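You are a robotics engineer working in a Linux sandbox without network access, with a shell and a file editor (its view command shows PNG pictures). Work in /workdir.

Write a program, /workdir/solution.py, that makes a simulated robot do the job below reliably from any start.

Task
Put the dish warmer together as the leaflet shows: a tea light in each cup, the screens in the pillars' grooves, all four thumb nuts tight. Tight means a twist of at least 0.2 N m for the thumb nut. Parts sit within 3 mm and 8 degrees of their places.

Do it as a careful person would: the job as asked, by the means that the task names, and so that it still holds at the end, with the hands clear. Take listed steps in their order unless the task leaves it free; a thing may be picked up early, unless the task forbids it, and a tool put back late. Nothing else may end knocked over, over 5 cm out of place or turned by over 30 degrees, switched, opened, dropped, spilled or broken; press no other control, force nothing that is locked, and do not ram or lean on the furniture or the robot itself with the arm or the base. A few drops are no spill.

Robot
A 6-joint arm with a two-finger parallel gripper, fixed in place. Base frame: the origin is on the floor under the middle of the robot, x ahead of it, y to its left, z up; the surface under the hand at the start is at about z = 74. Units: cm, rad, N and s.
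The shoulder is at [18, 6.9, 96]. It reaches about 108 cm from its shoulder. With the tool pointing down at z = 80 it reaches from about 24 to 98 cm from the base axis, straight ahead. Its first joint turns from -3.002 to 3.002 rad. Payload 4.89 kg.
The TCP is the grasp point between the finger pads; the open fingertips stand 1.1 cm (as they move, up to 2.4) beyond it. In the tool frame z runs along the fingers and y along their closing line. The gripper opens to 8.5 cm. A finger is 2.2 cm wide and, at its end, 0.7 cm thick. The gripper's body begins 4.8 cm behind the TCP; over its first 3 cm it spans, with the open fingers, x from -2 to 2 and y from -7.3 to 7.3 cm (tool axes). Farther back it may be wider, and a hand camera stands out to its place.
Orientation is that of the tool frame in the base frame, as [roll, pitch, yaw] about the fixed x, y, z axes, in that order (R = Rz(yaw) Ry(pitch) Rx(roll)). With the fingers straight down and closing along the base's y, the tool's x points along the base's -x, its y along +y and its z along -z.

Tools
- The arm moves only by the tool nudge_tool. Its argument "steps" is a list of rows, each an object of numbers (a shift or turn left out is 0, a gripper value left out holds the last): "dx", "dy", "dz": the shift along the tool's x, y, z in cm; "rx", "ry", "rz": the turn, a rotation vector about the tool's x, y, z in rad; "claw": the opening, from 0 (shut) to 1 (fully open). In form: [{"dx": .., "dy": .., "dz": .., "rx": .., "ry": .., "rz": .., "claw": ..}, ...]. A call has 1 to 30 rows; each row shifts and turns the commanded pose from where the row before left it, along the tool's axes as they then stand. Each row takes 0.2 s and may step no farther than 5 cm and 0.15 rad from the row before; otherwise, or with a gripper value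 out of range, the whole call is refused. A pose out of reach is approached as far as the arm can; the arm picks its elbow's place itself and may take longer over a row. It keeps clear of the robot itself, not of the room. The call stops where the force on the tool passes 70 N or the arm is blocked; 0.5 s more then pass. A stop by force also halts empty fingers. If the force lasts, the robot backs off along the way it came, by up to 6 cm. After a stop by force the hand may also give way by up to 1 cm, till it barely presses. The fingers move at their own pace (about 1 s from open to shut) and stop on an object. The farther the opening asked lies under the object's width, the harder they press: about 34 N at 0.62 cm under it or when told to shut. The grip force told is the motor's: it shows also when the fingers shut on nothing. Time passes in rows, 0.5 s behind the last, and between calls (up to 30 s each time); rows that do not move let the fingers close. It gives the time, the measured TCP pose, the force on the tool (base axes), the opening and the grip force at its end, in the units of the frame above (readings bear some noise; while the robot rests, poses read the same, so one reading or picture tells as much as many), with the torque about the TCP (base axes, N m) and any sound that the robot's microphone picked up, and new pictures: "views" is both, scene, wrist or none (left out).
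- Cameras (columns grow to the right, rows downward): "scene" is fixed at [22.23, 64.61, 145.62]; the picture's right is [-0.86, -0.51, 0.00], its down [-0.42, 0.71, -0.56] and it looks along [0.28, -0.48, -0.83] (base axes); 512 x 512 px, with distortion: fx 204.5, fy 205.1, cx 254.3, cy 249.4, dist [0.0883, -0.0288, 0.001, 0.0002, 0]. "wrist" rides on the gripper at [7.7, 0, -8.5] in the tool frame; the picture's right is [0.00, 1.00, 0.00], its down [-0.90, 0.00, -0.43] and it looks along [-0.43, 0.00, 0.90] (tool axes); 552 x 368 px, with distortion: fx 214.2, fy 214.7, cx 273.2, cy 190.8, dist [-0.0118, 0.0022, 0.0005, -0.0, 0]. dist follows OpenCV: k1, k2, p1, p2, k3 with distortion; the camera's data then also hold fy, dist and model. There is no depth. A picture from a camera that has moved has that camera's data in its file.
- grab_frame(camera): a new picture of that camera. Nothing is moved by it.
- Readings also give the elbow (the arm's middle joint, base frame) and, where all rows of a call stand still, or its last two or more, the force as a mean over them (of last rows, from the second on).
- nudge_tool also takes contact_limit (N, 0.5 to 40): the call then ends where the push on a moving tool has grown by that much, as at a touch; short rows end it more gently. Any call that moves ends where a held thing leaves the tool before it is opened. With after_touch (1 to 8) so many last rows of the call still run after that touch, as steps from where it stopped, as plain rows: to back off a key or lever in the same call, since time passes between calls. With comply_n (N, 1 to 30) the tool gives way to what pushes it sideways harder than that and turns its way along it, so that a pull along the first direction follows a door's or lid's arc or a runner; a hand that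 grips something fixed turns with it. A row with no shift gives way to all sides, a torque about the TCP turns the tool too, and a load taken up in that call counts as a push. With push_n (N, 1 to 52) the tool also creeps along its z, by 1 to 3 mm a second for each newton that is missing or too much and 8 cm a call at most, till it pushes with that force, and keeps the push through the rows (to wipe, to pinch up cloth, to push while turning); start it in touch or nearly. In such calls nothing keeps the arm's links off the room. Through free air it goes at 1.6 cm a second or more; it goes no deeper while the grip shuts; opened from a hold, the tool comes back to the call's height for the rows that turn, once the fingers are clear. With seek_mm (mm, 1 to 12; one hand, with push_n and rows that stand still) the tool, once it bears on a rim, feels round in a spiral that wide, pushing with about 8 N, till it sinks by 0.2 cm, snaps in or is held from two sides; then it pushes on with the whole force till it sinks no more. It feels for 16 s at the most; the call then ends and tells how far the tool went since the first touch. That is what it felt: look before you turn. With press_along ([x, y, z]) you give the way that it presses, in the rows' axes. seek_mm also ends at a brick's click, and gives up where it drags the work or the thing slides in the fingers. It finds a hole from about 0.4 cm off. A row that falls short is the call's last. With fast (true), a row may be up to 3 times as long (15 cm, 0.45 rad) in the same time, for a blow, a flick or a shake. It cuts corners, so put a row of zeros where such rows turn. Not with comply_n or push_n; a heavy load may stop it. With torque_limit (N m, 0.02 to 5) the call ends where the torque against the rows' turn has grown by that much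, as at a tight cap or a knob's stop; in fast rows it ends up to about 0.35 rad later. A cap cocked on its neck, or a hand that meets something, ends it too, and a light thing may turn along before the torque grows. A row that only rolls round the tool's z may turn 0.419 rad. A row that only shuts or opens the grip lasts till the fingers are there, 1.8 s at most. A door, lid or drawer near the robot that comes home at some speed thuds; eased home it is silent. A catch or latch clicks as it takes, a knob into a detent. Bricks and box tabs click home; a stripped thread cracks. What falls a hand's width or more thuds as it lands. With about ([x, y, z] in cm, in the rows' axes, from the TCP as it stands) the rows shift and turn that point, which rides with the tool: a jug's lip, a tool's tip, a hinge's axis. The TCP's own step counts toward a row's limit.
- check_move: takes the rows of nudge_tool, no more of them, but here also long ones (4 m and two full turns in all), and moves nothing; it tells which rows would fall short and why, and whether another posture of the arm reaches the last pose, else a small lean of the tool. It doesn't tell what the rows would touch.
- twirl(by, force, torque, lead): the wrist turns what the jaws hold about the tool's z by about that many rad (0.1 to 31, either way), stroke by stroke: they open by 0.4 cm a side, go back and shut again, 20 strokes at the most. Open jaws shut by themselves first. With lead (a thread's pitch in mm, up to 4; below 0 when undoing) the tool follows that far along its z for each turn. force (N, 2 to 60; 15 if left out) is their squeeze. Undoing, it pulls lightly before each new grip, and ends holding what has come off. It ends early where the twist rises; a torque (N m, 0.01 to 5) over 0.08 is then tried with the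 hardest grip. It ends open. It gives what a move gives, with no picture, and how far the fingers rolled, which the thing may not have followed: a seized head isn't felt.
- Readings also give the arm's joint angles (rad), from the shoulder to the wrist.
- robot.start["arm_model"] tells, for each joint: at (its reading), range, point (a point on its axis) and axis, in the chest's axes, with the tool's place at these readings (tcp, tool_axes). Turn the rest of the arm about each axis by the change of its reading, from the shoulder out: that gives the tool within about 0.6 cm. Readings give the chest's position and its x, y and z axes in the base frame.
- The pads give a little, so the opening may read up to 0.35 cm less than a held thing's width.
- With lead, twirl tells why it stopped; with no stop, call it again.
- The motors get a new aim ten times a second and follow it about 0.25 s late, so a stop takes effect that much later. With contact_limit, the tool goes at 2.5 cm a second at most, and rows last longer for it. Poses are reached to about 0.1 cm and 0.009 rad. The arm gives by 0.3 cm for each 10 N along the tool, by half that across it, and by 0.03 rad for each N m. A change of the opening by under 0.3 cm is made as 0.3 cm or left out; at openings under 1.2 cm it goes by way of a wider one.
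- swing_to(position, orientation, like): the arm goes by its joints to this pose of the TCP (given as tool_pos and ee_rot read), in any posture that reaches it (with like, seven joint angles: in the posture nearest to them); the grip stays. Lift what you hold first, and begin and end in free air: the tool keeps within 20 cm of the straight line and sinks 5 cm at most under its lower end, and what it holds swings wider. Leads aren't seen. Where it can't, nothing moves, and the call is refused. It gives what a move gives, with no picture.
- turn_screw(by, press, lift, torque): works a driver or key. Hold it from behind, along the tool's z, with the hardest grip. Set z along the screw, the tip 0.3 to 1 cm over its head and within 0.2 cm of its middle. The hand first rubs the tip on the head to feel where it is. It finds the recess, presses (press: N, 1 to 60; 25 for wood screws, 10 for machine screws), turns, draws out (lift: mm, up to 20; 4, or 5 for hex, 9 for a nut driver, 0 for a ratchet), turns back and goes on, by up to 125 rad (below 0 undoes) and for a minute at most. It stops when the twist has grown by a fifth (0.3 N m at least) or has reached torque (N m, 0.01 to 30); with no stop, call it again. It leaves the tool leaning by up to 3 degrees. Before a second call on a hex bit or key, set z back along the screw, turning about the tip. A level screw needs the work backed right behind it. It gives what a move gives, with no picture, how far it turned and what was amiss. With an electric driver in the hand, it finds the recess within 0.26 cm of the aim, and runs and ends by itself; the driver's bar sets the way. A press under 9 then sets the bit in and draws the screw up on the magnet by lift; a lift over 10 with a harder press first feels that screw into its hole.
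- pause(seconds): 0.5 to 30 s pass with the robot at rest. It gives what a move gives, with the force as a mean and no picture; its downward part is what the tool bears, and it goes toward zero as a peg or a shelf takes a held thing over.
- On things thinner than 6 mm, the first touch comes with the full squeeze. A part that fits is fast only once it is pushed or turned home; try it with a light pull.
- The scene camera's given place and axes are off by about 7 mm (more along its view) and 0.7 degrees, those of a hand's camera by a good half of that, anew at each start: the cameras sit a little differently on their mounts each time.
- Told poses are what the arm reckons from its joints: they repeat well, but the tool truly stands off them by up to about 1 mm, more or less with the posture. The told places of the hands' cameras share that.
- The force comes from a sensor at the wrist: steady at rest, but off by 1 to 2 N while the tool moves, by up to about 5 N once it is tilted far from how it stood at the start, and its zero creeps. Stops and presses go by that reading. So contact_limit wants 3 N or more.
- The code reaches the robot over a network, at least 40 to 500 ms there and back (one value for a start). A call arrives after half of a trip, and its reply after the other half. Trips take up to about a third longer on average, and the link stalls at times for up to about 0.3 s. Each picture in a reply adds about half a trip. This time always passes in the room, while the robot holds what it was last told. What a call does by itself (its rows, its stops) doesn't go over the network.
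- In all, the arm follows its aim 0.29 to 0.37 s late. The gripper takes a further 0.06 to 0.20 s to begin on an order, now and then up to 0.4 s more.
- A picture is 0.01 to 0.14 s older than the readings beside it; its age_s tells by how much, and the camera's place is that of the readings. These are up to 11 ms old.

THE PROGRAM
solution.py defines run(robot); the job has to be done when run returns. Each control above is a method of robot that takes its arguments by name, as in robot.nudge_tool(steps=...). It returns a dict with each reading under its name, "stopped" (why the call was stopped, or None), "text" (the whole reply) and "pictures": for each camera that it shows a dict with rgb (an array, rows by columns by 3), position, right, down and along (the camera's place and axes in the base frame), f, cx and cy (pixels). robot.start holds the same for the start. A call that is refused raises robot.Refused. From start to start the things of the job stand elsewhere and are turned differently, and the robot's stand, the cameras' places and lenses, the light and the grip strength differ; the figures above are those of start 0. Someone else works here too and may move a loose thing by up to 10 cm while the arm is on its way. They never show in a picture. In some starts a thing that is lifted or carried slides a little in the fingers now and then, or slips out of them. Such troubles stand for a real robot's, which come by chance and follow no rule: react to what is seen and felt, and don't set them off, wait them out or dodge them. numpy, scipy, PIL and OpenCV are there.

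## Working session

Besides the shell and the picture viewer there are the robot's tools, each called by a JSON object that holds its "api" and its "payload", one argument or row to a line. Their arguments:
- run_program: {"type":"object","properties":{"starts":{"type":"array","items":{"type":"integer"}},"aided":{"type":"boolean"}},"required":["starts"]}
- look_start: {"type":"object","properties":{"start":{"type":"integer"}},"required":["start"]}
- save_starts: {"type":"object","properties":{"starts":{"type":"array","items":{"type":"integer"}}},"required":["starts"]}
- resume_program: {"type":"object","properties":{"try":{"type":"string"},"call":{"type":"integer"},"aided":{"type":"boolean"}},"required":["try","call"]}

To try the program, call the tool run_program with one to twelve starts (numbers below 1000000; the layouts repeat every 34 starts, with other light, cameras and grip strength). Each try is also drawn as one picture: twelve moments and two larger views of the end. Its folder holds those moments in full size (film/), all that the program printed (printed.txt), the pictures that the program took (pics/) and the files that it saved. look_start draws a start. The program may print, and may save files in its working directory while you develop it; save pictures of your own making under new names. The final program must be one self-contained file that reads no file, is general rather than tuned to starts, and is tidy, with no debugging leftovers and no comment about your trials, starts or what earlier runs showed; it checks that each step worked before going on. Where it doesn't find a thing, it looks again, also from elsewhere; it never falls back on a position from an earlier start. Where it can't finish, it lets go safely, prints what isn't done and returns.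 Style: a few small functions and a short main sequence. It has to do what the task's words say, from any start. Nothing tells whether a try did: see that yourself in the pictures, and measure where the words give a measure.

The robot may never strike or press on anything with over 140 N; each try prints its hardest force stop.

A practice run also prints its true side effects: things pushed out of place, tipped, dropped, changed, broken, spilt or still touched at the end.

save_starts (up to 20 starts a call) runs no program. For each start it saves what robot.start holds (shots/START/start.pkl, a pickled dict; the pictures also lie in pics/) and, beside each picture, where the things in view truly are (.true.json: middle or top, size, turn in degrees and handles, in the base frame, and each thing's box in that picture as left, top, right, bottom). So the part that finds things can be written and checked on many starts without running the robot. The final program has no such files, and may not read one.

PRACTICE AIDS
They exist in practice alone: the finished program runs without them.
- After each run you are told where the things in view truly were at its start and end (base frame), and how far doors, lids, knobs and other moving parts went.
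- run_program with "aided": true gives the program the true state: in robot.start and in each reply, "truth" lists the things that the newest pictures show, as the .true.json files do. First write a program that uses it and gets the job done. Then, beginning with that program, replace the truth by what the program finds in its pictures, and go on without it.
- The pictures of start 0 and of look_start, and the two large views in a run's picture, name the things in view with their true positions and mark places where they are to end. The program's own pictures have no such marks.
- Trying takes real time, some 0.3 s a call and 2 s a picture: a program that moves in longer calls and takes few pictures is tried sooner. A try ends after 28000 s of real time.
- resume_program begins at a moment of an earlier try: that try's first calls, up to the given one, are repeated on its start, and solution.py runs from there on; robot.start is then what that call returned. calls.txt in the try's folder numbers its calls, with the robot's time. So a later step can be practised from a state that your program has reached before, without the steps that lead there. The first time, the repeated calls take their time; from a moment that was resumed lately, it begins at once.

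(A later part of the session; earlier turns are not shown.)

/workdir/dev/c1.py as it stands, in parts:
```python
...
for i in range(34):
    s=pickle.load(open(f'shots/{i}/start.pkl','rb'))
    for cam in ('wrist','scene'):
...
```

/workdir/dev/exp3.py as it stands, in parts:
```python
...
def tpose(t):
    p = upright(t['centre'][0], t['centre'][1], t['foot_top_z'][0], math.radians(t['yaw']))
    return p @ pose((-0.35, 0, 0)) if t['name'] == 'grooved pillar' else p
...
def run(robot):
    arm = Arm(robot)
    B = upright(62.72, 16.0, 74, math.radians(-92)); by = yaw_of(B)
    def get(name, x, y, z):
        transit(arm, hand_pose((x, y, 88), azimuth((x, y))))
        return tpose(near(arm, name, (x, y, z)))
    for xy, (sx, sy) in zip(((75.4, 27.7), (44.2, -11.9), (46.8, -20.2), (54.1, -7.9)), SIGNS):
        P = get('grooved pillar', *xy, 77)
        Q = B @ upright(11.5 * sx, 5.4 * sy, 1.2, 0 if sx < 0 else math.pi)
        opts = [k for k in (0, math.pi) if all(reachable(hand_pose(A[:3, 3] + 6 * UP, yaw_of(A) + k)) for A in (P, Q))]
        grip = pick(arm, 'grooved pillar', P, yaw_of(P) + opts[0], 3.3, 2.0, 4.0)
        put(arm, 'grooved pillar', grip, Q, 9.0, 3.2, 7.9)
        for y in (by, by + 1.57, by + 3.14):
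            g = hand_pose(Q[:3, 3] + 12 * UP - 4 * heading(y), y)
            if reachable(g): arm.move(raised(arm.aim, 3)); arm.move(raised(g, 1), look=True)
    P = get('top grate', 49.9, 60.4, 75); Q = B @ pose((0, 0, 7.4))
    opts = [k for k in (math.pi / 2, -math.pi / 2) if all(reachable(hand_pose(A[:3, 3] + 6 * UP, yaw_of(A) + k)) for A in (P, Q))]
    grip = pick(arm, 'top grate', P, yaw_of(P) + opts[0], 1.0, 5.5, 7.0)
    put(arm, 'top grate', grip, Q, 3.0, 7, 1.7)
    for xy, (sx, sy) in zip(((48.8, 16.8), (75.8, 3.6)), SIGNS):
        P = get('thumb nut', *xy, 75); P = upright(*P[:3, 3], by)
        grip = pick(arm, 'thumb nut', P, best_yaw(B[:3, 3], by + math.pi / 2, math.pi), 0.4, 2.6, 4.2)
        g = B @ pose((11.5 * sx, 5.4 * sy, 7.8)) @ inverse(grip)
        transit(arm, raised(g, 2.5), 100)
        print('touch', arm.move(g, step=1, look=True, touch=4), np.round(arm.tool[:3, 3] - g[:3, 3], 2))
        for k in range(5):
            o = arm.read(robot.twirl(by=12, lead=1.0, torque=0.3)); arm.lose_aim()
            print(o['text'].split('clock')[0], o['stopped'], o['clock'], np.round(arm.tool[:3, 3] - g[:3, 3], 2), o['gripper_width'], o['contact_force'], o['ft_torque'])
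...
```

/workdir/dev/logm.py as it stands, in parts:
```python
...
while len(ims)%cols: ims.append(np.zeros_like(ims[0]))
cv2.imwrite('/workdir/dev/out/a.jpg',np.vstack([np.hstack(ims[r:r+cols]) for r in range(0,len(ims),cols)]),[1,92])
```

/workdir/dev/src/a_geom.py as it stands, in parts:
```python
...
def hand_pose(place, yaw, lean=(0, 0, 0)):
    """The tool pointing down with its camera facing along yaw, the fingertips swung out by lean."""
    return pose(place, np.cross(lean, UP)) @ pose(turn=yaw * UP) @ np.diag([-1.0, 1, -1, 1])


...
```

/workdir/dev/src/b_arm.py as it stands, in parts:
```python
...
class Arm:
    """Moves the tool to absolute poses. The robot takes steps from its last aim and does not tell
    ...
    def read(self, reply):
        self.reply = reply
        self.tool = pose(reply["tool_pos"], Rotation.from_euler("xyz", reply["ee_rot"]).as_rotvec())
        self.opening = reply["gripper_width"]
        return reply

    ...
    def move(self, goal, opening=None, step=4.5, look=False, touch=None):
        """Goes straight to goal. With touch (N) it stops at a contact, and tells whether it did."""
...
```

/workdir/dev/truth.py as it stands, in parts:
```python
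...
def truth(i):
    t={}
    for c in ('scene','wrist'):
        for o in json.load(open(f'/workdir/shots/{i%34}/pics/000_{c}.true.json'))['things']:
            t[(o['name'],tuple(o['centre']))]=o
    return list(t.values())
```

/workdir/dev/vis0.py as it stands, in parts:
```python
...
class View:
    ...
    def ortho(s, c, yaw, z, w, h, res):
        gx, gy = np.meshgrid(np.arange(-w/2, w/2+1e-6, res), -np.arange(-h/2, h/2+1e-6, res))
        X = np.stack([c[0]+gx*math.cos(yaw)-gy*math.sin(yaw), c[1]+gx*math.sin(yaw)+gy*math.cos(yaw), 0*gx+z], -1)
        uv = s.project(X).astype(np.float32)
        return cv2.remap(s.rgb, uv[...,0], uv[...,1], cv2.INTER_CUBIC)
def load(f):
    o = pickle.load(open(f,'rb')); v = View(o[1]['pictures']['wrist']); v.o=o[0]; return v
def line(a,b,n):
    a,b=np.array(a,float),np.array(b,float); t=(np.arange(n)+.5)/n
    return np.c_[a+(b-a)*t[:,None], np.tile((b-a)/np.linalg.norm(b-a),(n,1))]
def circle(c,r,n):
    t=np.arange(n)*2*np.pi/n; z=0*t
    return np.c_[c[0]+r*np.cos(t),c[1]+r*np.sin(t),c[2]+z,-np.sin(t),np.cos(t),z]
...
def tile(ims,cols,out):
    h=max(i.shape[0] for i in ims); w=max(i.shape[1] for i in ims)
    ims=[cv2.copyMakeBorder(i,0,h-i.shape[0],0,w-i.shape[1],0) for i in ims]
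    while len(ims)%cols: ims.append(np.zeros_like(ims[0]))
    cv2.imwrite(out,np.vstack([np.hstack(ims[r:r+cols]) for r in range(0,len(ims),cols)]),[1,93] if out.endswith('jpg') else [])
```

{"api": "resume_program", "payload": {
  "try": "008_start0",
  "call": 80,
  "aided": true
}}

```text
start 0: the program crashed; ended at 453 s after 142 calls; force stops 0; side effects: none; picture: runs/010_start0/film.png
truly, at the start (base frame, cm): warmer base middle [62.7, 16.0, 78.5], turned -92.0 degrees; candle cup middle [65.0, -24.1, 74.7], turned 19.0 degrees; tea light middle [42.8, 9.6, 74.9], turned -47.0 degrees; candle cup middle [37.7, -1.5, 74.7], turned -35.0 degrees; tea light middle [72.9, -7.0, 74.9], turned 76.0 degrees; candle cup middle [63.1, -8.7, 74.7], turned -75.0 degrees; tea light middle [74.7, 14.2, 74.9], turned -11.0 degrees; grooved pillar middle [75.4, 27.7, 77.1], turned -52.0 degrees; grooved pillar middle [44.2, -11.9, 77.1], turned -35.0 degrees; grooved pillar middle [46.8, -20.2, 77.1], turned -70.0 degrees; grooved pillar middle [54.1, -7.9, 77.1], turned 73.0 degrees; wind screen middle [64.0, 44.0, 76.9], turned 0.0 degrees; wind screen middle [64.0, 39.0, 76.9], turned 0.0 degrees; top grate middle [49.9, 60.4, 75.1], turned 9.0 degrees; thumb nut middle [48.8, 16.8, 74.7], turned 85.0 degrees; thumb nut middle [75.8, 3.6, 74.7], turned 165.0 degrees
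truly, at the end (base frame, cm): warmer base middle [62.7, 16.0, 78.5], turned -92.0 degrees; tea light middle [63.0, 22.7, 76.6], turned -47.0 degrees; candle cup middle [62.8, 16.0, 75.9], turned -36.0 degrees; tea light middle [63.6, -5.7, 74.9], turned 76.0 degrees; grooved pillar middle [67.7, 4.7, 78.3], turned 88.0 degrees; grooved pillar middle [56.8, 5.0, 78.3], turned 88.0 degrees; grooved pillar middle [68.5, 26.9, 78.3], turned -92.0 degrees; grooved pillar middle [57.7, 27.3, 78.3], turned -92.0 degrees; wind screen middle [64.0, 44.0, 76.9], turned 0.0 degrees; wind screen middle [64.0, 39.0, 76.9], turned 0.0 degrees; top grate middle [62.7, 16.0, 82.5], turned -92.0 degrees; thumb nut middle [47.4, 22.5, 74.7], turned -61.0 degrees; thumb nut middle [75.8, 3.6, 74.7], turned 165.0 degrees; thumb nut middle [61.7, -17.6, 74.7], turned -141.0 degrees; thumb nut middle [56.0, -1.3, 74.7], turned -133.0 degrees; leaflet middle [90.1, 10.6, 87.3], turned -92.0 degrees
.02, 0.04, 0.0]
  try 2 False [-0.06 -0.11  7.15] [-0.1, -0.2, -0.6] [0.01, 0.02, 0.05]
  touch True [-0.07 -0.09 -0.02] [-1.0, 0.3, 0.4] [-0.02, -0.05, 0.02]
 end (array([-0.13, -0.05,  0.  ]), 88.0, 0, [75.2, 81.4])
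grooved pillar grip 1.99 33.6
 hover (array([-0.01, -0.05,  8.7 ]), -92.0, 1) [0.0, -0.01, 0.03]
  try 0 False [0.   0.02 7.21] [0.2, 0.3, -0.2] [-0.09, -0.04, 0.02]
  touch True [ 0.04 -0.03  0.3 ] [0.2, 0.1, 0.9] [-0.02, -0.03, 0.04]
 end (array([-0.01, -0.05,  0.  ]), -92.0, 0, [75.2, 81.4])
grooved pillar grip 1.99 33.7
 hover (array([-0.31, -0.03,  9.  ]), -92.0, 0) [0.03, 0.0, 0.03]
  try 0 True [ 0.01 -0.04  7.85] [0.7, 0.1, -0.1] [0.0, -0.04, 0.04]
  try 1 True [-0.04  0.07  7.86] [0.0, 0.2, 0.2] [0.0, -0.06, 0.03]
  try 2 True [-0.01 -0.17  7.85] [-0.3, 0.0, 0.3] [0.0, -0.05, -0.01]
  try 3 False [ 0.11 -0.06  7.25] [-0.4, 0.7, -0.6] [0.04, 0.0, 0.04]
  touch True [ 0.19 -0.01 -0.05] [-0.5, 0.0, 0.4] [0.02, -0.03, 0.05]
 end (array([-0.01, -0.03,  0.  ]), -92.0, 0, [75.2, 81.4])
top grate grip 5.57 33.5
 hover (array([ 0.08, -0.1 ,  3.  ]), -92.0, 0) [0.01, 0.0, 0.02]
  try 0 True [ 0.06 -0.    1.66] [-0.5, 0.1, -4.7] [-0.04, -0.05, 0.01]
  try 1 True [0.02 0.15 1.67] [-0.2, -0.3, -4.6] [0.02, 0.02, 0.0]
  try 2 True [-0.02 -0.1   1.67] [0.0, 0.0, -4.6] [-0.03, 0.01, 0.0]
  try 3 True [ 0.13 -0.01  1.68] [0.3, 0.3, -4.4] [-0.05, 0.06, 0.01]
  try 4 False [-0.08 -0.02  1.01] [0.7, 0.1, -4.4] [0.01, 0.03, -0.03]
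  touch True [-0.03  0.01 -0.04] [-0.4, 0.1, 0.4] [-0.09, 0.4, -0.01]
 end (array([-0.02,  0.  ,  0.  ]), -92.0, 0, [81.4, 83.7])
thumb nut grip 2.69 33.9
cpu 1.3
Traceback (most recent call last):
  File "solution.py", line 314, in run
    _run(SPY)
    ~~~~^^^^^
  File "solution.py", line 274, in run
    grip = pick(arm, 'thumb nut', P, best_yaw(B[:3, 3], by + math.pi / 2, math.pi), 0.4, 2.6, 4.2)
  File "solution.py", line 231, in pick
    arm.move(raised(g, 8), step=2, look=True)
    ~~~~~~~~^^^^^^^^^^^^^^^^^^^^^^^^^^^^^^^^^
  File "solution.py", line 186, in move
    return self.stopped(goal, touch)
           ~~~~~~~~~~~~^^^^^^^^^^^^^
  File "solution.py", line 197, in stopped
    raise Trouble(why)
<run_path>.Trouble: stopped in row 5: the held thing left the tool; the commanded pose is now the measured one
```

```bash
cd /workdir; head -14 runs/010_start0/printed.txt; tail -12 runs/010_start0/calls.txt; python - <<'EOF'
import pickle
L=pickle.load(open('runs/010_start0/log.pkl','rb'))
print(L[-1]['text'])
print([ (t['name'],t['centre'],t['size'],t['tilt'],t['foot_top_z']) for e in L for t in e.get('truth',[]) if 'leaf' in t['name'] or 'rack' in t['name']][:3])
print(set(t['name'] for e in L for t in e.get('truth',[])))
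s=open('dev/exp3.py').read()
a=s.index("    for xy, (sx, sy) in zip(((75.4"); b=s.index("    for xy, (sx, sy) in zip(((48.8")
s=s[:a]+s[b:].replace("((48.8, 16.8), (75.8, 3.6))","((75.8, 3.6), (47.4, 22.5), (56, -1.3))")
open('dev/exp4.py','w').write(s)
EOF
cat dev/src/a_geom.py dev/src/b_arm.py dev/exp4.py dev/hooks.py > solution.py
```

```text
grooved pillar grip 1.99 33.9
 hover (array([-0.03,  0.03,  9.  ]), 88.0, 1) [0.01, 0.01, 0.04]
  try 0 False [0.03 0.01 7.25] [1.3, 0.1, -0.7] [-0.05, -0.06, 0.03]
  touch True [ 0.01  0.01 -0.01] [0.5, -0.2, 0.4] [-0.01, 0.0, 0.03]
 end (array([-0.03,  0.03,  0.  ]), 88.0, 0, [75.2, 81.4])
grooved pillar grip 1.99 33.6
 hover (array([-0.03, -0.05,  9.  ]), 88.0, 0) [0.0, 0.04, 0.04]
  try 0 True [ 0.12 -0.05  7.88] [0.5, 0.0, 0.3] [-0.05, 0.02, 0.03]
  try 1 True [0.   0.02 7.9 ] [0.1, 0.1, -1.4] [-0.02, 0.04, 0.0]
  try 2 False [-0.06 -0.11  7.15] [-0.1, -0.2, -0.6] [0.01, 0.02, 0.05]
  touch True [-0.07 -0.09 -0.02] [-1.0, 0.3, 0.4] [-0.02, -0.05, 0.02]
 end (array([-0.13, -0.05,  0.  ]), 88.0, 0, [75.2, 81.4])
grooved pillar grip 1.99 33.6
 hover (array([-0.01, -0.05,  8.7 ]), -92.0, 1) [0.0, -0.01, 0.03]
211 433.4 s nudge_tool
212 435.3 s nudge_tool
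213 436.8 s nudge_tool
214 438.4 s nudge_tool
215 440.1 s nudge_tool
216 442.2 s nudge_tool
217 443.7 s nudge_tool
218 445.3 s nudge_tool
219 447.2 s nudge_tool
220 449.4 s nudge_tool
221 451.2 s nudge_tool
222 453.0 s nudge_tool
clock: 453.0
tool_pos: [48.88, 16.79, 84.62]
ee_rot: [3.135, 0.007, 3.112]
contact_force: [-0.6, 0.1, -0.6]
ft_torque: [-0.03, -0.06, 0.01]
gripper_width: 0.0
grasp_force: 27.8
joint angles: [0.075, 0.178, 0.0, 2.229, 2.414, 1.566, 0.106]
elbow: [13.5, 1.31, 137.79]
joints allow a turn about the tool's z of: [2.967, -3.142]
chest position: [-0.0, -0.0, 96.01]
chest axes: [[1.0, 0.0, 0.0], [0.0, 1.0, 0.0], [0.0, 0.0, 1.0]]
stopped in row 5: the held thing left the tool; the commanded pose is now the measured one
[]
{'candle cup', 'tea light', 'warmer base', 'top grate', 'wind screen', 'thumb nut', 'grooved pillar'}
```

{"api": "resume_program", "payload": {
  "try": "010_start0",
  "call": 222,
  "aided": true
}}

```text
start 0: the program crashed; ended at 719 s after 48 calls; force stops 1, the hardest at 70 N; side effects: dw base is still touched; picture: runs/011_start0/film.png
truly, at the start (base frame, cm): warmer base middle [62.7, 16.0, 78.5], turned -92.0 degrees; candle cup middle [65.0, -24.1, 74.7], turned 19.0 degrees; tea light middle [42.8, 9.6, 74.9], turned -47.0 degrees; candle cup middle [37.7, -1.5, 74.7], turned -35.0 degrees; tea light middle [72.9, -7.0, 74.9], turned 76.0 degrees; candle cup middle [63.1, -8.7, 74.7], turned -75.0 degrees; tea light middle [74.7, 14.2, 74.9], turned -11.0 degrees; grooved pillar middle [75.4, 27.7, 77.1], turned -52.0 degrees; grooved pillar middle [44.2, -11.9, 77.1], turned -35.0 degrees; grooved pillar middle [46.8, -20.2, 77.1], turned -70.0 degrees; grooved pillar middle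 [54.1, -7.9, 77.1], turned 73.0 degrees; wind screen middle [64.0, 44.0, 76.9], turned 0.0 degrees; wind screen middle [64.0, 39.0, 76.9], turned 0.0 degrees; top grate middle [49.9, 60.4, 75.1], turned 9.0 degrees; thumb nut middle [48.8, 16.8, 74.7], turned 85.0 degrees; thumb nut middle [75.8, 3.6, 74.7], turned 165.0 degrees
truly, at the end (base frame, cm): warmer base middle [62.7, 16.0, 78.5], turned -92.0 degrees; candle cup middle [63.0, 22.7, 75.9], turned 19.0 degrees; tea light middle [63.0, 22.7, 76.6], turned -47.0 degrees; candle cup middle [62.8, 16.0, 75.9], turned -36.0 degrees; tea light middle [63.6, -5.7, 74.9], turned 76.0 degrees; candle cup middle [62.5, 9.2, 75.9], turned -75.0 degrees; tea light middle [62.4, 9.2, 76.6], turned -11.0 degrees; grooved pillar middle [75.2, 20.2, 75.0], turned 33.0 degrees; grooved pillar middle [44.2, -11.9, 77.1], turned -35.0 degrees; grooved pillar middle [46.8, -20.2, 77.1], turned -70.0 degrees; grooved pillar middle [54.1, -7.9, 77.1], turned 73.0 degrees; wind screen middle [64.0, 44.0, 76.9], turned 0.0 degrees; wind screen middle [64.0, 39.0, 76.9], turned 0.0 degrees; top grate middle [49.9, 60.4, 75.1], turned 9.0 degrees; thumb nut middle [59.1, 0.9, 75.4], turned 178.0 degrees; thumb nut middle [67.7, 4.3, 82.6], turned 163.0 degrees
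thumb nut grip 2.6 34.0
touch True [ 0.   -0.06  0.82]
 None 521.5 [ 0.04 -0.05  0.62] 3.92 [-0.3, 0.1, -0.3] [-0.03, -0.04, 0.01]
{'name': 'thumb nut', 'centre': [67.7, 4.3, 83.2], 'size': [2.7, 2.7, 1.5], 'yaw': -164.0, 'tilt': 0, 'foot_top_z': [82.4, 83.9]}
 None 574.7 [ 0.09 -0.04  0.47] 3.92 [-0.4, 0.0, -0.6] [-0.01, -0.04, 0.02]
{'name': 'thumb nut', 'centre': [67.7, 4.3, 82.9], 'size': [2.7, 2.7, 1.5], 'yaw': -132.0, 'tilt': 0, 'foot_top_z': [82.2, 83.7]}
 None 627.6 [ 0.03 -0.06  0.32] 3.92 [-0.2, 0.0, -0.5] [0.0, -0.03, 0.03]
{'name': 'thumb nut', 'centre': [67.7, 4.3, 82.7], 'size': [2.7, 2.7, 1.5], 'yaw': -99.0, 'tilt': 0, 'foot_top_z': [81.9, 83.4]}
 the twist at the wrist rose to the torque asked for 652.8 [ 0.04 -0.06  0.32] 3.95 [-0.5, -0.2, -0.2] [0.01, -0.06, 0.01]
{'name': 'thumb nut', 'centre': [67.7, 4.3, 82.6], 'size': [2.7, 2.7, 1.5], 'yaw': 163.0, 'tilt': 0, 'foot_top_z': [81.9, 83.4]}
thumb nut grip 2.69 33.9
touch True [0.03 0.06 1.23]
 the grip shut on nothing 702.6 [-0.    0.    0.96] 0.0 [-0.3, -0.3, -0.2] [0.04, -0.03, 0.04]
None
cpu 0.6
Traceback (most recent call last):
  File "solution.py", line 301, in run
    _run(SPY)
    ~~~~^^^^^
  File "solution.py", line 261, in run
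    grip = pick(arm, 'thumb nut', P, best_yaw(B[:3, 3], by + math.pi / 2, math.pi), 0.4, 2.6, 4.2)
  File "solution.py", line 228, in pick
    arm.move(g, step=2, look=True); arm.fingers(0 if name != 'tea light' else 3.4, look=True)
    ~~~~~~~~^^^^^^^^^^^^^^^^^^^^^^
  File "solution.py", line 186, in move
    return self.stopped(goal, touch)
           ~~~~~~~~~~~~^^^^^^^^^^^^^
  File "solution.py", line 197, in stopped
    raise Trouble(why)
<run_path>.Trouble: stopped in row 6: the force on the tool passed its limit at 70 N (the readings are from after the stop); the commanded pose is now the measured one
```

View /workdir/runs/011_start0/film.png

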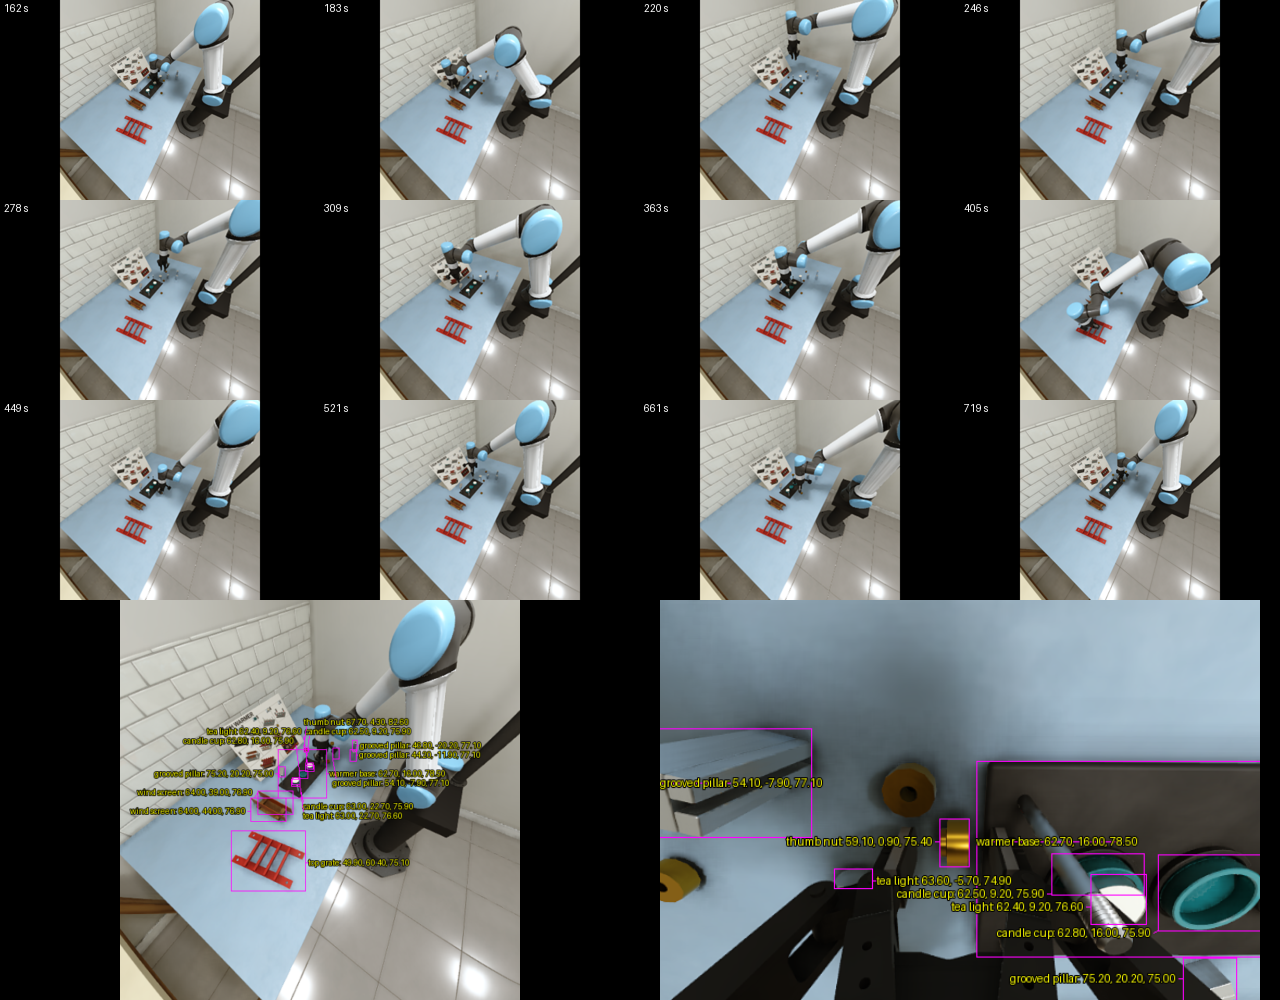

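```bash
cd /workdir; python - <<'EOF'
import pickle
L=pickle.load(open('runs/011_start0/log.pkl','rb'))
for e in L:
    if e['call'] in('twirl','start'): print(e['n'],e['text'].replace('\n',' | ')[:900],'\n')
EOF
```

```text
0 clock: 453.6 | tool_pos: [48.66, 16.77, 86.37] | ee_rot: [3.137, -0.011, 3.108] | contact_force: [-0.1, 0.0, -0.9] | mean force: [-0.55, 0.02, -0.5] | ft_torque: [-0.01, 0.0, 0.0] | gripper_width: 0.0 | grasp_force: 27.2 | joint angles: [0.073, 0.141, 0.0, 2.204, 2.335, 1.564, 0.106] | elbow: [11.89, 1.09, 138.1] | joints allow a turn about the tool's z of: [2.793, -3.142] | chest position: [-0.01, -0.0, 96.01] | chest axes: [[1.0, 0.0, 0.0], [0.0, 1.0, 0.0], [0.0, 0.0, 1.0]] 

15 clock: 521.5 | tool_pos: [67.74, 4.29, 85.19] | ee_rot: [3.133, -0.012, 0.532] | contact_force: [-0.3, 0.1, -0.3] | mean force: [-0.21, 0.19, -0.39] | ft_torque: [-0.03, -0.04, 0.01] | gripper_width: 3.92 | grasp_force: 0.0 | joint angles: [-0.148, 0.476, 0.0, 1.77, 2.262, 1.571, 2.461] | elbow: [25.41, -2.21, 133.8] | chest position: [-0.01, -0.0, 96.01] | chest axes: [[1.0, 0.0, 0.0], [0.0, 1.0, 0.0], [0.0, 0.0, 1.0]] | fingers rolled: 12.008 | strokes: 5 

17 clock: 574.7 | tool_pos: [67.79, 4.3, 85.04] | ee_rot: [3.127, 0.0, 1.106] | contact_force: [-0.4, 0.0, -0.6] | mean force: [-0.36, -0.11, -0.44] | ft_torque: [-0.01, -0.04, 0.02] | gripper_width: 3.92 | grasp_force: 0.0 | joint angles: [-0.147, 0.48, 0.0, 1.768, 2.26, 1.576, 1.888] | elbow: [25.5, -2.21, 133.71] | chest position: [-0.01, -0.0, 96.01] | chest axes: [[1.0, 0.0, 0.0], [0.0, 1.0, 0.0], [0.0, 0.0, 1.0]] | fingers rolled: 12.008 | strokes: 5 

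19 clock: 627.6 | tool_pos: [67.73, 4.28, 84.89] | ee_rot: [3.138, 0.009, 1.674] | contact_force: [-0.2, 0.0, -0.5] | mean force: [-0.09, 0.02, -0.62] | ft_torque: [0.0, -0.03, 0.03] | gripper_width: 3.92 | grasp_force: 0.1 | joint angles: [-0.147, 0.483, 0.0, 1.765, 2.255, 1.578, 1.321] | elbow: [25.71, -2.21, 133.59] | chest position: [-0.01, -0.0, 96.01] | chest axes: [[1.0, 0.0, 0.0], [0.0, 1.0, 0.0], [0.0, 0.0, 1.0]] | fingers rolled: 12.008 | strokes: 5 

21 clock: 652.8 | tool_pos: [67.74, 4.28, 84.89] | ee_rot: [-3.135, 0.009, 3.068] | contact_force: [-0.5, -0.2, -0.2] | mean force: [-0.36, -0.29, -0.31] | ft_torque: [0.01, -0.06, 0.01] | gripper_width: 3.95 | grasp_force: 0.0 | joint angles: [-0.147, 0.483, 0.0, 1.766, 2.26, 1.578, -0.073] | elbow: [25.59, -2.21, 133.6] | chest position: [-0.01, -0.0, 96.01] | chest axes: [[1.0, 0.0, 0.0], [0.0, 1.0, 0.0], [0.0, 0.0, 1.0]] | fingers rolled: 1.431 | strokes: 3 | stopped: the twist at the wrist rose to the torque asked for 

38 clock: 702.6 | tool_pos: [56.95, 4.66, 85.63] | ee_rot: [-3.133, -0.002, -2.826] | contact_force: [-0.3, -0.3, -0.2] | mean force: [-0.3, -0.16, -0.29] | ft_torque: [0.04, -0.03, 0.04] | gripper_width: 0.0 | grasp_force: 27.5 | joint angles: [-0.169, 0.265, 0.0, 2.072, 2.34, 1.58, -0.485] | elbow: [17.09, -1.21, 137.02] | chest position: [-0.01, -0.0, 96.01] | chest axes: [[1.0, 0.0, 0.0], [0.0, 1.0, 0.0], [0.0, 0.0, 1.0]] | fingers rolled: 2.793 | strokes: 2 | stopped: the grip shut on nothing 
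```

```bash
cd /workdir; cat > dev/room.py <<'EOF'
import sys; sys.path.insert(0,'dev')
from vis0 import *; from truth import truth
ims=[]
for i in (0,2,5,12,13,21,24,15):
    s=pickle.load(open(f'shots/{i}/start.pkl','rb')); v=View(s['pictures']['scene'])
    im=v.ortho((65,10),-math.pi/2,74,200,160,0.5)[:,:,::-1].copy()
    P=lambda x,y:(int(200-(y-10)*2),int(160-(x-65)*2))
    for o in truth(i): cv2.circle(im,P(*o['centre'][:2]),2,(255,0,255),-1)
    cv2.circle(im,P(6,0),184,(0,255,0),1); cv2.circle(im,P(6,0),100,(0,255,0),1); cv2.circle(im,P(*s['tool_pos'][:2]),4,(0,0,255),-1)
    cv2.putText(im,str(i),(5,20),0,.7,(0,0,255),2); ims.append(im); print(i,s['tool_pos'],s['ee_rot'])
tile(ims,4,'dev/out/a.jpg')
EOF
python dev/room.py
```

```text
0 [37.65, -28.2, 102.77] [-3.138, 0.002, -3.14]
2 [51.19, -35.99, 105.05] [3.142, 0.0, -3.14]
5 [57.96, -28.47, 103.89] [-3.14, 0.002, 3.14]
12 [50.79, -14.5, 108.18] [-3.141, 0.002, 3.141]
13 [47.18, -34.35, 104.11] [3.142, 0.0, -3.142]
21 [58.82, 18.33, 101.14] [3.141, 0.0, -3.141]
24 [17.05, -48.73, 101.84] [3.141, 0.0, 3.14]
15 [40.5, -50.41, 104.07] [-3.141, 0.002, -3.136]
```

View /workdir/dev/out/a.jpg

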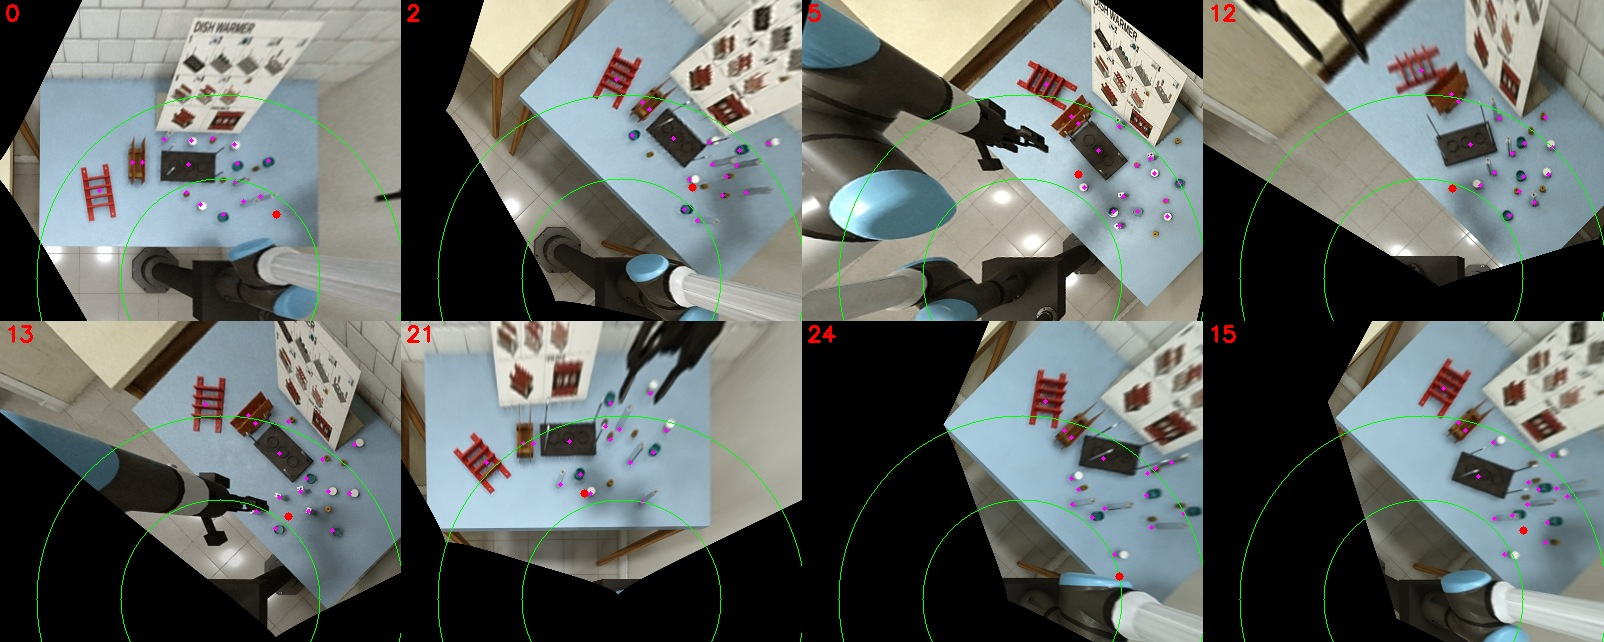

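```bash
cd /workdir; cat > dev/exp5.py <<'EOF'

def run(robot):
    arm = Arm(robot)
    g = hand_pose((62.33, 10.27, 97.13), 0.43)
    arm.move(g, look=True)
    out = []
    for name, d in (('dx', 0.025), ('dy', 0.025), ('rz', 0.002), ('ry', 0.002)):
        for k in range(14):
            o = robot.nudge_tool(steps=[{name: d}, {'dz': 0.0}])
            out.append(f"{name} {o['tool_pos']} {o['ee_rot']}")
    for k in range(10):
        o = robot.nudge_tool(steps=[{'dx': 0.025}, {'dz': 0.0}], comply_n=30)
        out.append(f"cx {o['tool_pos']} {o['ee_rot']}")
    for k in range(10):
        o = robot.nudge_tool(steps=[{'rz': 0.002}, {'dz': 0.0}], comply_n=30)
        out.append(f"cr {o['tool_pos']} {o['ee_rot']}")
    open('fine.txt', 'w').write('\n'.join(out))
EOF
cat dev/src/a_geom.py dev/src/b_arm.py dev/exp5.py dev/hooks.py > solution.py
```

```text
(no output)
```

{"api": "run_program", "payload": {
  "starts": [0],
  "aided": true
}}

```text
start 0: the program ran to its end; ended at 99 s after 77 calls; force stops 0; side effects: none; picture: runs/012_start0/film.png
truly, at the start (base frame, cm): warmer base middle [62.7, 16.0, 78.5], turned -92.0 degrees; candle cup middle [65.0, -24.1, 74.7], turned 19.0 degrees; tea light middle [42.8, 9.6, 74.9], turned -47.0 degrees; candle cup middle [37.7, -1.5, 74.7], turned -35.0 degrees; tea light middle [72.9, -7.0, 74.9], turned 76.0 degrees; candle cup middle [63.1, -8.7, 74.7], turned -75.0 degrees; tea light middle [74.7, 14.2, 74.9], turned -11.0 degrees; grooved pillar middle [75.4, 27.7, 77.1], turned -52.0 degrees; grooved pillar middle [44.2, -11.9, 77.1], turned -35.0 degrees; grooved pillar middle [46.8, -20.2, 77.1], turned -70.0 degrees; grooved pillar middle [54.1, -7.9, 77.1], turned 73.0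 degrees; wind screen middle [64.0, 44.0, 76.9], turned 0.0 degrees; wind screen middle [64.0, 39.0, 76.9], turned 0.0 degrees; top grate middle [49.9, 60.4, 75.1], turned 9.0 degrees; thumb nut middle [48.8, 16.8, 74.7], turned 85.0 degrees; thumb nut middle [75.8, 3.6, 74.7], turned 165.0 degrees
truly, at the end (base frame, cm): warmer base middle [62.7, 16.0, 78.5], turned -92.0 degrees; candle cup middle [65.0, -24.1, 74.7], turned 19.0 degrees; tea light middle [42.8, 9.6, 74.9], turned -47.0 degrees; candle cup middle [37.7, -1.5, 74.7], turned -35.0 degrees; tea light middle [72.9, -7.0, 74.9], turned 76.0 degrees; candle cup middle [63.1, -8.7, 74.7], turned -75.0 degrees; tea light middle [74.7, 14.2, 74.9], turned -11.0 degrees; grooved pillar middle [75.4, 27.7, 77.1], turned -52.0 degrees; grooved pillar middle [44.2, -11.9, 77.1], turned -35.0 degrees; grooved pillar middle [46.8, -20.2, 77.1], turned -70.0 degrees; grooved pillar middle [54.1, -7.9, 77.1], turned 73.0 degrees; wind screen middle [64.0, 44.0, 76.9], turned 0.0 degrees; wind screen middle [64.0, 39.0, 76.9], turned 0.0 degrees; top grate middle [49.9, 60.4, 75.1], turned 9.0 degrees; thumb nut middle [48.8, 16.8, 74.7], turned 85.0 degrees; thumb nut middle [75.8, 3.6, 74.7], turned 165.0 degrees
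cpu 0.1
```

```bash
cd /workdir; cat runs/012_start0/fine.txt | tr -d '[],' | paste - - 
```

```text
dx 62.28 10.32 97.08 -3.138 0.0 -2.712	dx 62.28 10.32 97.08 -3.138 0.0 -2.712
dx 62.28 10.32 97.08 -3.138 0.0 -2.712	dx 62.17 10.27 97.1 -3.138 0.0 -2.712
dx 62.17 10.27 97.1 -3.138 0.0 -2.712	dx 62.17 10.27 97.1 -3.138 0.0 -2.712
dx 62.17 10.27 97.1 -3.138 0.0 -2.712	dx 62.17 10.27 97.1 -3.138 0.0 -2.712
dx 62.1 10.21 97.08 -3.138 0.0 -2.712	dx 62.1 10.21 97.08 -3.138 0.0 -2.712
dx 62.1 10.21 97.08 -3.138 0.0 -2.712	dx 62.1 10.21 97.08 -3.138 0.0 -2.712
dx 62.1 10.21 97.08 -3.138 0.0 -2.712	dx 62.01 10.15 97.07 -3.138 0.0 -2.712
dy 62.01 10.15 97.07 -3.138 0.0 -2.712	dy 62.02 10.15 97.07 -3.138 0.0 -2.712
dy 62.02 10.15 97.07 -3.138 0.0 -2.712	dy 61.97 10.24 97.09 -3.138 0.0 -2.712
dy 61.98 10.24 97.09 -3.138 0.0 -2.712	dy 61.97 10.24 97.08 -3.138 0.0 -2.712
dy 61.97 10.24 97.09 -3.138 0.0 -2.712	dy 61.97 10.24 97.09 -3.138 0.0 -2.712
dy 61.93 10.35 97.09 -3.138 0.0 -2.712	dy 61.93 10.34 97.09 -3.138 0.0 -2.712
dy 61.93 10.34 97.09 -3.138 0.0 -2.712	dy 61.93 10.34 97.09 -3.138 0.0 -2.712
dy 61.93 10.34 97.09 -3.138 0.0 -2.712	dy 61.96 10.44 97.1 -3.138 0.0 -2.712
rz 61.96 10.44 97.11 -3.138 0.0 -2.712	rz 61.96 10.44 97.11 -3.138 0.0 -2.712
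rz 61.96 10.44 97.11 -3.138 0.0 -2.712	rz 61.96 10.44 97.11 -3.138 0.0 -2.721
rz 61.96 10.44 97.11 -3.138 0.0 -2.721	rz 61.96 10.44 97.11 -3.138 0.0 -2.721
rz 61.96 10.44 97.11 -3.138 0.0 -2.721	rz 61.96 10.44 97.11 -3.138 0.0 -2.721
rz 61.96 10.44 97.11 -3.138 0.0 -2.73	rz 61.96 10.44 97.11 -3.138 0.0 -2.73
rz 61.96 10.44 97.11 -3.138 0.0 -2.73	rz 61.96 10.44 97.11 -3.138 0.0 -2.73
rz 61.96 10.44 97.11 -3.138 0.0 -2.738	rz 61.96 10.44 97.11 -3.138 0.0 -2.738
ry 61.96 10.44 97.11 -3.138 0.0 -2.738	ry 61.96 10.44 97.11 -3.138 0.0 -2.738
ry 61.96 10.44 97.11 -3.138 -0.009 -2.739	ry 61.97 10.44 97.11 -3.138 -0.009 -2.739
ry 61.97 10.44 97.11 -3.138 -0.009 -2.739	ry 61.97 10.44 97.11 -3.138 -0.009 -2.739
ry 61.97 10.44 97.11 -3.138 -0.009 -2.739	ry 61.91 10.39 97.12 3.14 -0.016 -2.738
ry 61.91 10.39 97.11 3.14 -0.016 -2.738	ry 61.91 10.39 97.11 3.14 -0.016 -2.738
ry 61.91 10.4 97.11 3.142 -0.024 -2.738	ry 61.92 10.4 97.12 3.142 -0.024 -2.738
ry 61.92 10.4 97.12 3.142 -0.024 -2.738	ry 61.91 10.4 97.11 3.142 -0.024 -2.738
cx 61.92 10.4 97.12 3.142 -0.024 -2.738	cx 61.92 10.4 97.12 3.142 -0.024 -2.738
cx 61.92 10.4 97.12 3.142 -0.024 -2.738	cx 61.92 10.4 97.12 3.142 -0.024 -2.738
cx 61.83 10.35 97.14 3.142 -0.024 -2.738	cx 61.83 10.36 97.14 3.142 -0.024 -2.738
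cx 61.83 10.36 97.14 3.142 -0.024 -2.738	cx 61.83 10.36 97.14 3.142 -0.024 -2.738
cx 61.83 10.36 97.14 3.142 -0.024 -2.738	cx 61.73 10.3 97.12 3.142 -0.024 -2.738
cr 61.73 10.3 97.12 3.142 -0.024 -2.738	cr 61.73 10.31 97.12 3.142 -0.024 -2.738
cr 61.73 10.31 97.12 3.142 -0.024 -2.738	cr 61.73 10.31 97.12 -3.142 -0.025 -2.747
cr 61.73 10.31 97.12 -3.142 -0.025 -2.747	cr 61.73 10.31 97.12 -3.142 -0.025 -2.747
cr 61.73 10.3 97.12 -3.142 -0.025 -2.747	cr 61.73 10.3 97.12 -3.141 -0.025 -2.756
cr 61.73 10.3 97.12 -3.141 -0.025 -2.756	cr 61.73 10.3 97.12 -3.141 -0.025 -2.756
```

```bash
cd /workdir; cat > dev/exp5.py <<'EOF'

def run(robot):
    arm = Arm(robot)
    g = hand_pose((62.33, 10.27, 97.13), 0.43)
    arm.move(g, look=True)
    out = []; rng = np.random.default_rng(1); cur = np.zeros(2)
    for k in range(70):
        t = rng.uniform(-0.2, 0.2, 2); d = t - cur; cur = t
        o = robot.nudge_tool(steps=[{'dx': d[0], 'dy': d[1], 'dz': -0.6}, {'dz': 0.6}, {'dz': 0.0}])
        out.append([0, *t, *o['tool_pos'], *o['ee_rot']])
    cur = 0
    for k in range(40):
        t = rng.uniform(-0.02, 0.02); d = t - cur; cur = t
        o = robot.nudge_tool(steps=[{'rz': d + 0.05, 'dz': -0.6}, {'rz': -0.05, 'dz': 0.6}, {'dz': 0.0}])
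        out.append([1, t, 0, *o['tool_pos'], *o['ee_rot']])
    np.savetxt('fine.txt', out)
EOF
cat dev/src/a_geom.py dev/src/b_arm.py dev/exp5.py dev/hooks.py > solution.py
```

```text
(no output)
```

{"api": "run_program", "payload": {
  "starts": [0],
  "aided": true
}}

```text
start 0: the program ran to its end; ended at 164 s after 111 calls; force stops 0; side effects: none; picture: runs/013_start0/film.png
truly, at the start (base frame, cm): warmer base middle [62.7, 16.0, 78.5], turned -92.0 degrees; candle cup middle [65.0, -24.1, 74.7], turned 19.0 degrees; tea light middle [42.8, 9.6, 74.9], turned -47.0 degrees; candle cup middle [37.7, -1.5, 74.7], turned -35.0 degrees; tea light middle [72.9, -7.0, 74.9], turned 76.0 degrees; candle cup middle [63.1, -8.7, 74.7], turned -75.0 degrees; tea light middle [74.7, 14.2, 74.9], turned -11.0 degrees; grooved pillar middle [75.4, 27.7, 77.1], turned -52.0 degrees; grooved pillar middle [44.2, -11.9, 77.1], turned -35.0 degrees; grooved pillar middle [46.8, -20.2, 77.1], turned -70.0 degrees; grooved pillar middle [54.1, -7.9, 77.1], turned 73.0 degrees; wind screen middle [64.0, 44.0, 76.9], turned 0.0 degrees; wind screen middle [64.0, 39.0, 76.9], turned 0.0 degrees; top grate middle [49.9, 60.4, 75.1], turned 9.0 degrees; thumb nut middle [48.8, 16.8, 74.7], turned 85.0 degrees; thumb nut middle [75.8, 3.6, 74.7], turned 165.0 degrees
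truly, at the end (base frame, cm): warmer base middle [62.7, 16.0, 78.5], turned -92.0 degrees; candle cup middle [65.0, -24.1, 74.7], turned 19.0 degrees; tea light middle [42.8, 9.6, 74.9], turned -47.0 degrees; candle cup middle [37.7, -1.5, 74.7], turned -35.0 degrees; tea light middle [72.9, -7.0, 74.9], turned 76.0 degrees; candle cup middle [63.1, -8.7, 74.7], turned -75.0 degrees; tea light middle [74.7, 14.2, 74.9], turned -11.0 degrees; grooved pillar middle [75.4, 27.7, 77.1], turned -52.0 degrees; grooved pillar middle [44.2, -11.9, 77.1], turned -35.0 degrees; grooved pillar middle [46.8, -20.2, 77.1], turned -70.0 degrees; grooved pillar middle [54.1, -7.9, 77.1], turned 73.0 degrees; wind screen middle [64.0, 44.0, 76.9], turned 0.0 degrees; wind screen middle [64.0, 39.0, 76.9], turned 0.0 degrees; top grate middle [49.9, 60.4, 75.1], turned 9.0 degrees; thumb nut middle [48.8, 16.8, 74.7], turned 85.0 degrees; thumb nut middle [75.8, 3.6, 74.7], turned 165.0 degrees
cpu 0.1
```

```bash
cd /workdir; python - <<'EOF'
import numpy as np,glob,cv2
np.set_printoptions(precision=3,suppress=True,linewidth=160)
A=np.loadtxt(sorted(glob.glob('runs/*/fine.txt'))[-1]); a=A[A[:,0]==0]; b=A[A[:,0]==1]
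c,s=np.cos(.43),np.sin(.43); cmd=np.c_[-c*a[:,1]-s*a[:,2],-s*a[:,1]+c*a[:,2]]
e=a[:,3:5]-cmd; print(e.mean(0),e.std(0),a[:,5].std(),np.abs(a[:,6]).std(),a[:,7].std(),a[:,8].std())
im=np.full((600,600,3),255,np.uint8); m=e.mean(0)
P=lambda p:(int(300+p[0]*900),int(300-p[1]*900))
for p,q in zip(cmd,a[:,3:5]-m): cv2.line(im,P(p),P(q),(200,0,0),1); cv2.circle(im,P(q),3,(0,0,255),-1)
cv2.imwrite('dev/out/a.jpg',im)
i=np.argsort(b[:,1]); print(b[i][:,[1,8,3,4]].T)
EOF
```

```text
[62.308 10.274] [0.023 0.029] 0.023870825845174252 4.440892098500626e-16 0.0 8.881784197001252e-16
[[-0.019 -0.017 -0.015 -0.015 -0.014 -0.012 -0.012 -0.011 -0.011 -0.009 -0.008 -0.008 -0.008 -0.006 -0.005 -0.005 -0.004 -0.004 -0.004 -0.004 -0.    -0.
   0.     0.     0.001  0.001  0.005  0.006  0.008  0.009  0.01   0.011  0.011  0.014  0.014  0.018  0.019  0.019  0.019  0.02 ]
 [-2.695 -2.693 -2.702 -2.697 -2.702 -2.702 -2.7   -2.7   -2.704 -2.709 -2.705 -2.704 -2.705 -2.707 -2.709 -2.714 -2.709 -2.711 -2.709 -2.71  -2.714 -2.716
  -2.718 -2.714 -2.716 -2.716 -2.721 -2.723 -2.725 -2.723 -2.722 -2.726 -2.726 -2.73  -2.724 -2.733 -2.733 -2.737 -2.735 -2.733]
 [62.22  62.27  62.27  62.19  62.22  62.23  62.22  62.23  62.25  62.2   62.28  62.23  62.27  62.21  62.27  62.26  62.22  62.18  62.25  62.25  62.24  62.19
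  62.24  62.17  62.2   62.23  62.18  62.21  62.23  62.25  62.22  62.25  62.24  62.24  62.21  62.23  62.2   62.17  62.2   62.19 ]
 [10.26  10.24  10.19  10.24  10.24  10.19  10.25  10.24  10.27  10.2   10.2   10.28  10.25  10.2   10.25  10.25  10.27  10.2   10.25  10.28  10.24  10.25
  10.26  10.24  10.18  10.21  10.23  10.19  10.18  10.19  10.2   10.21  10.29  10.27  10.27  10.25  10.24  10.26  10.27  10.23 ]]
```

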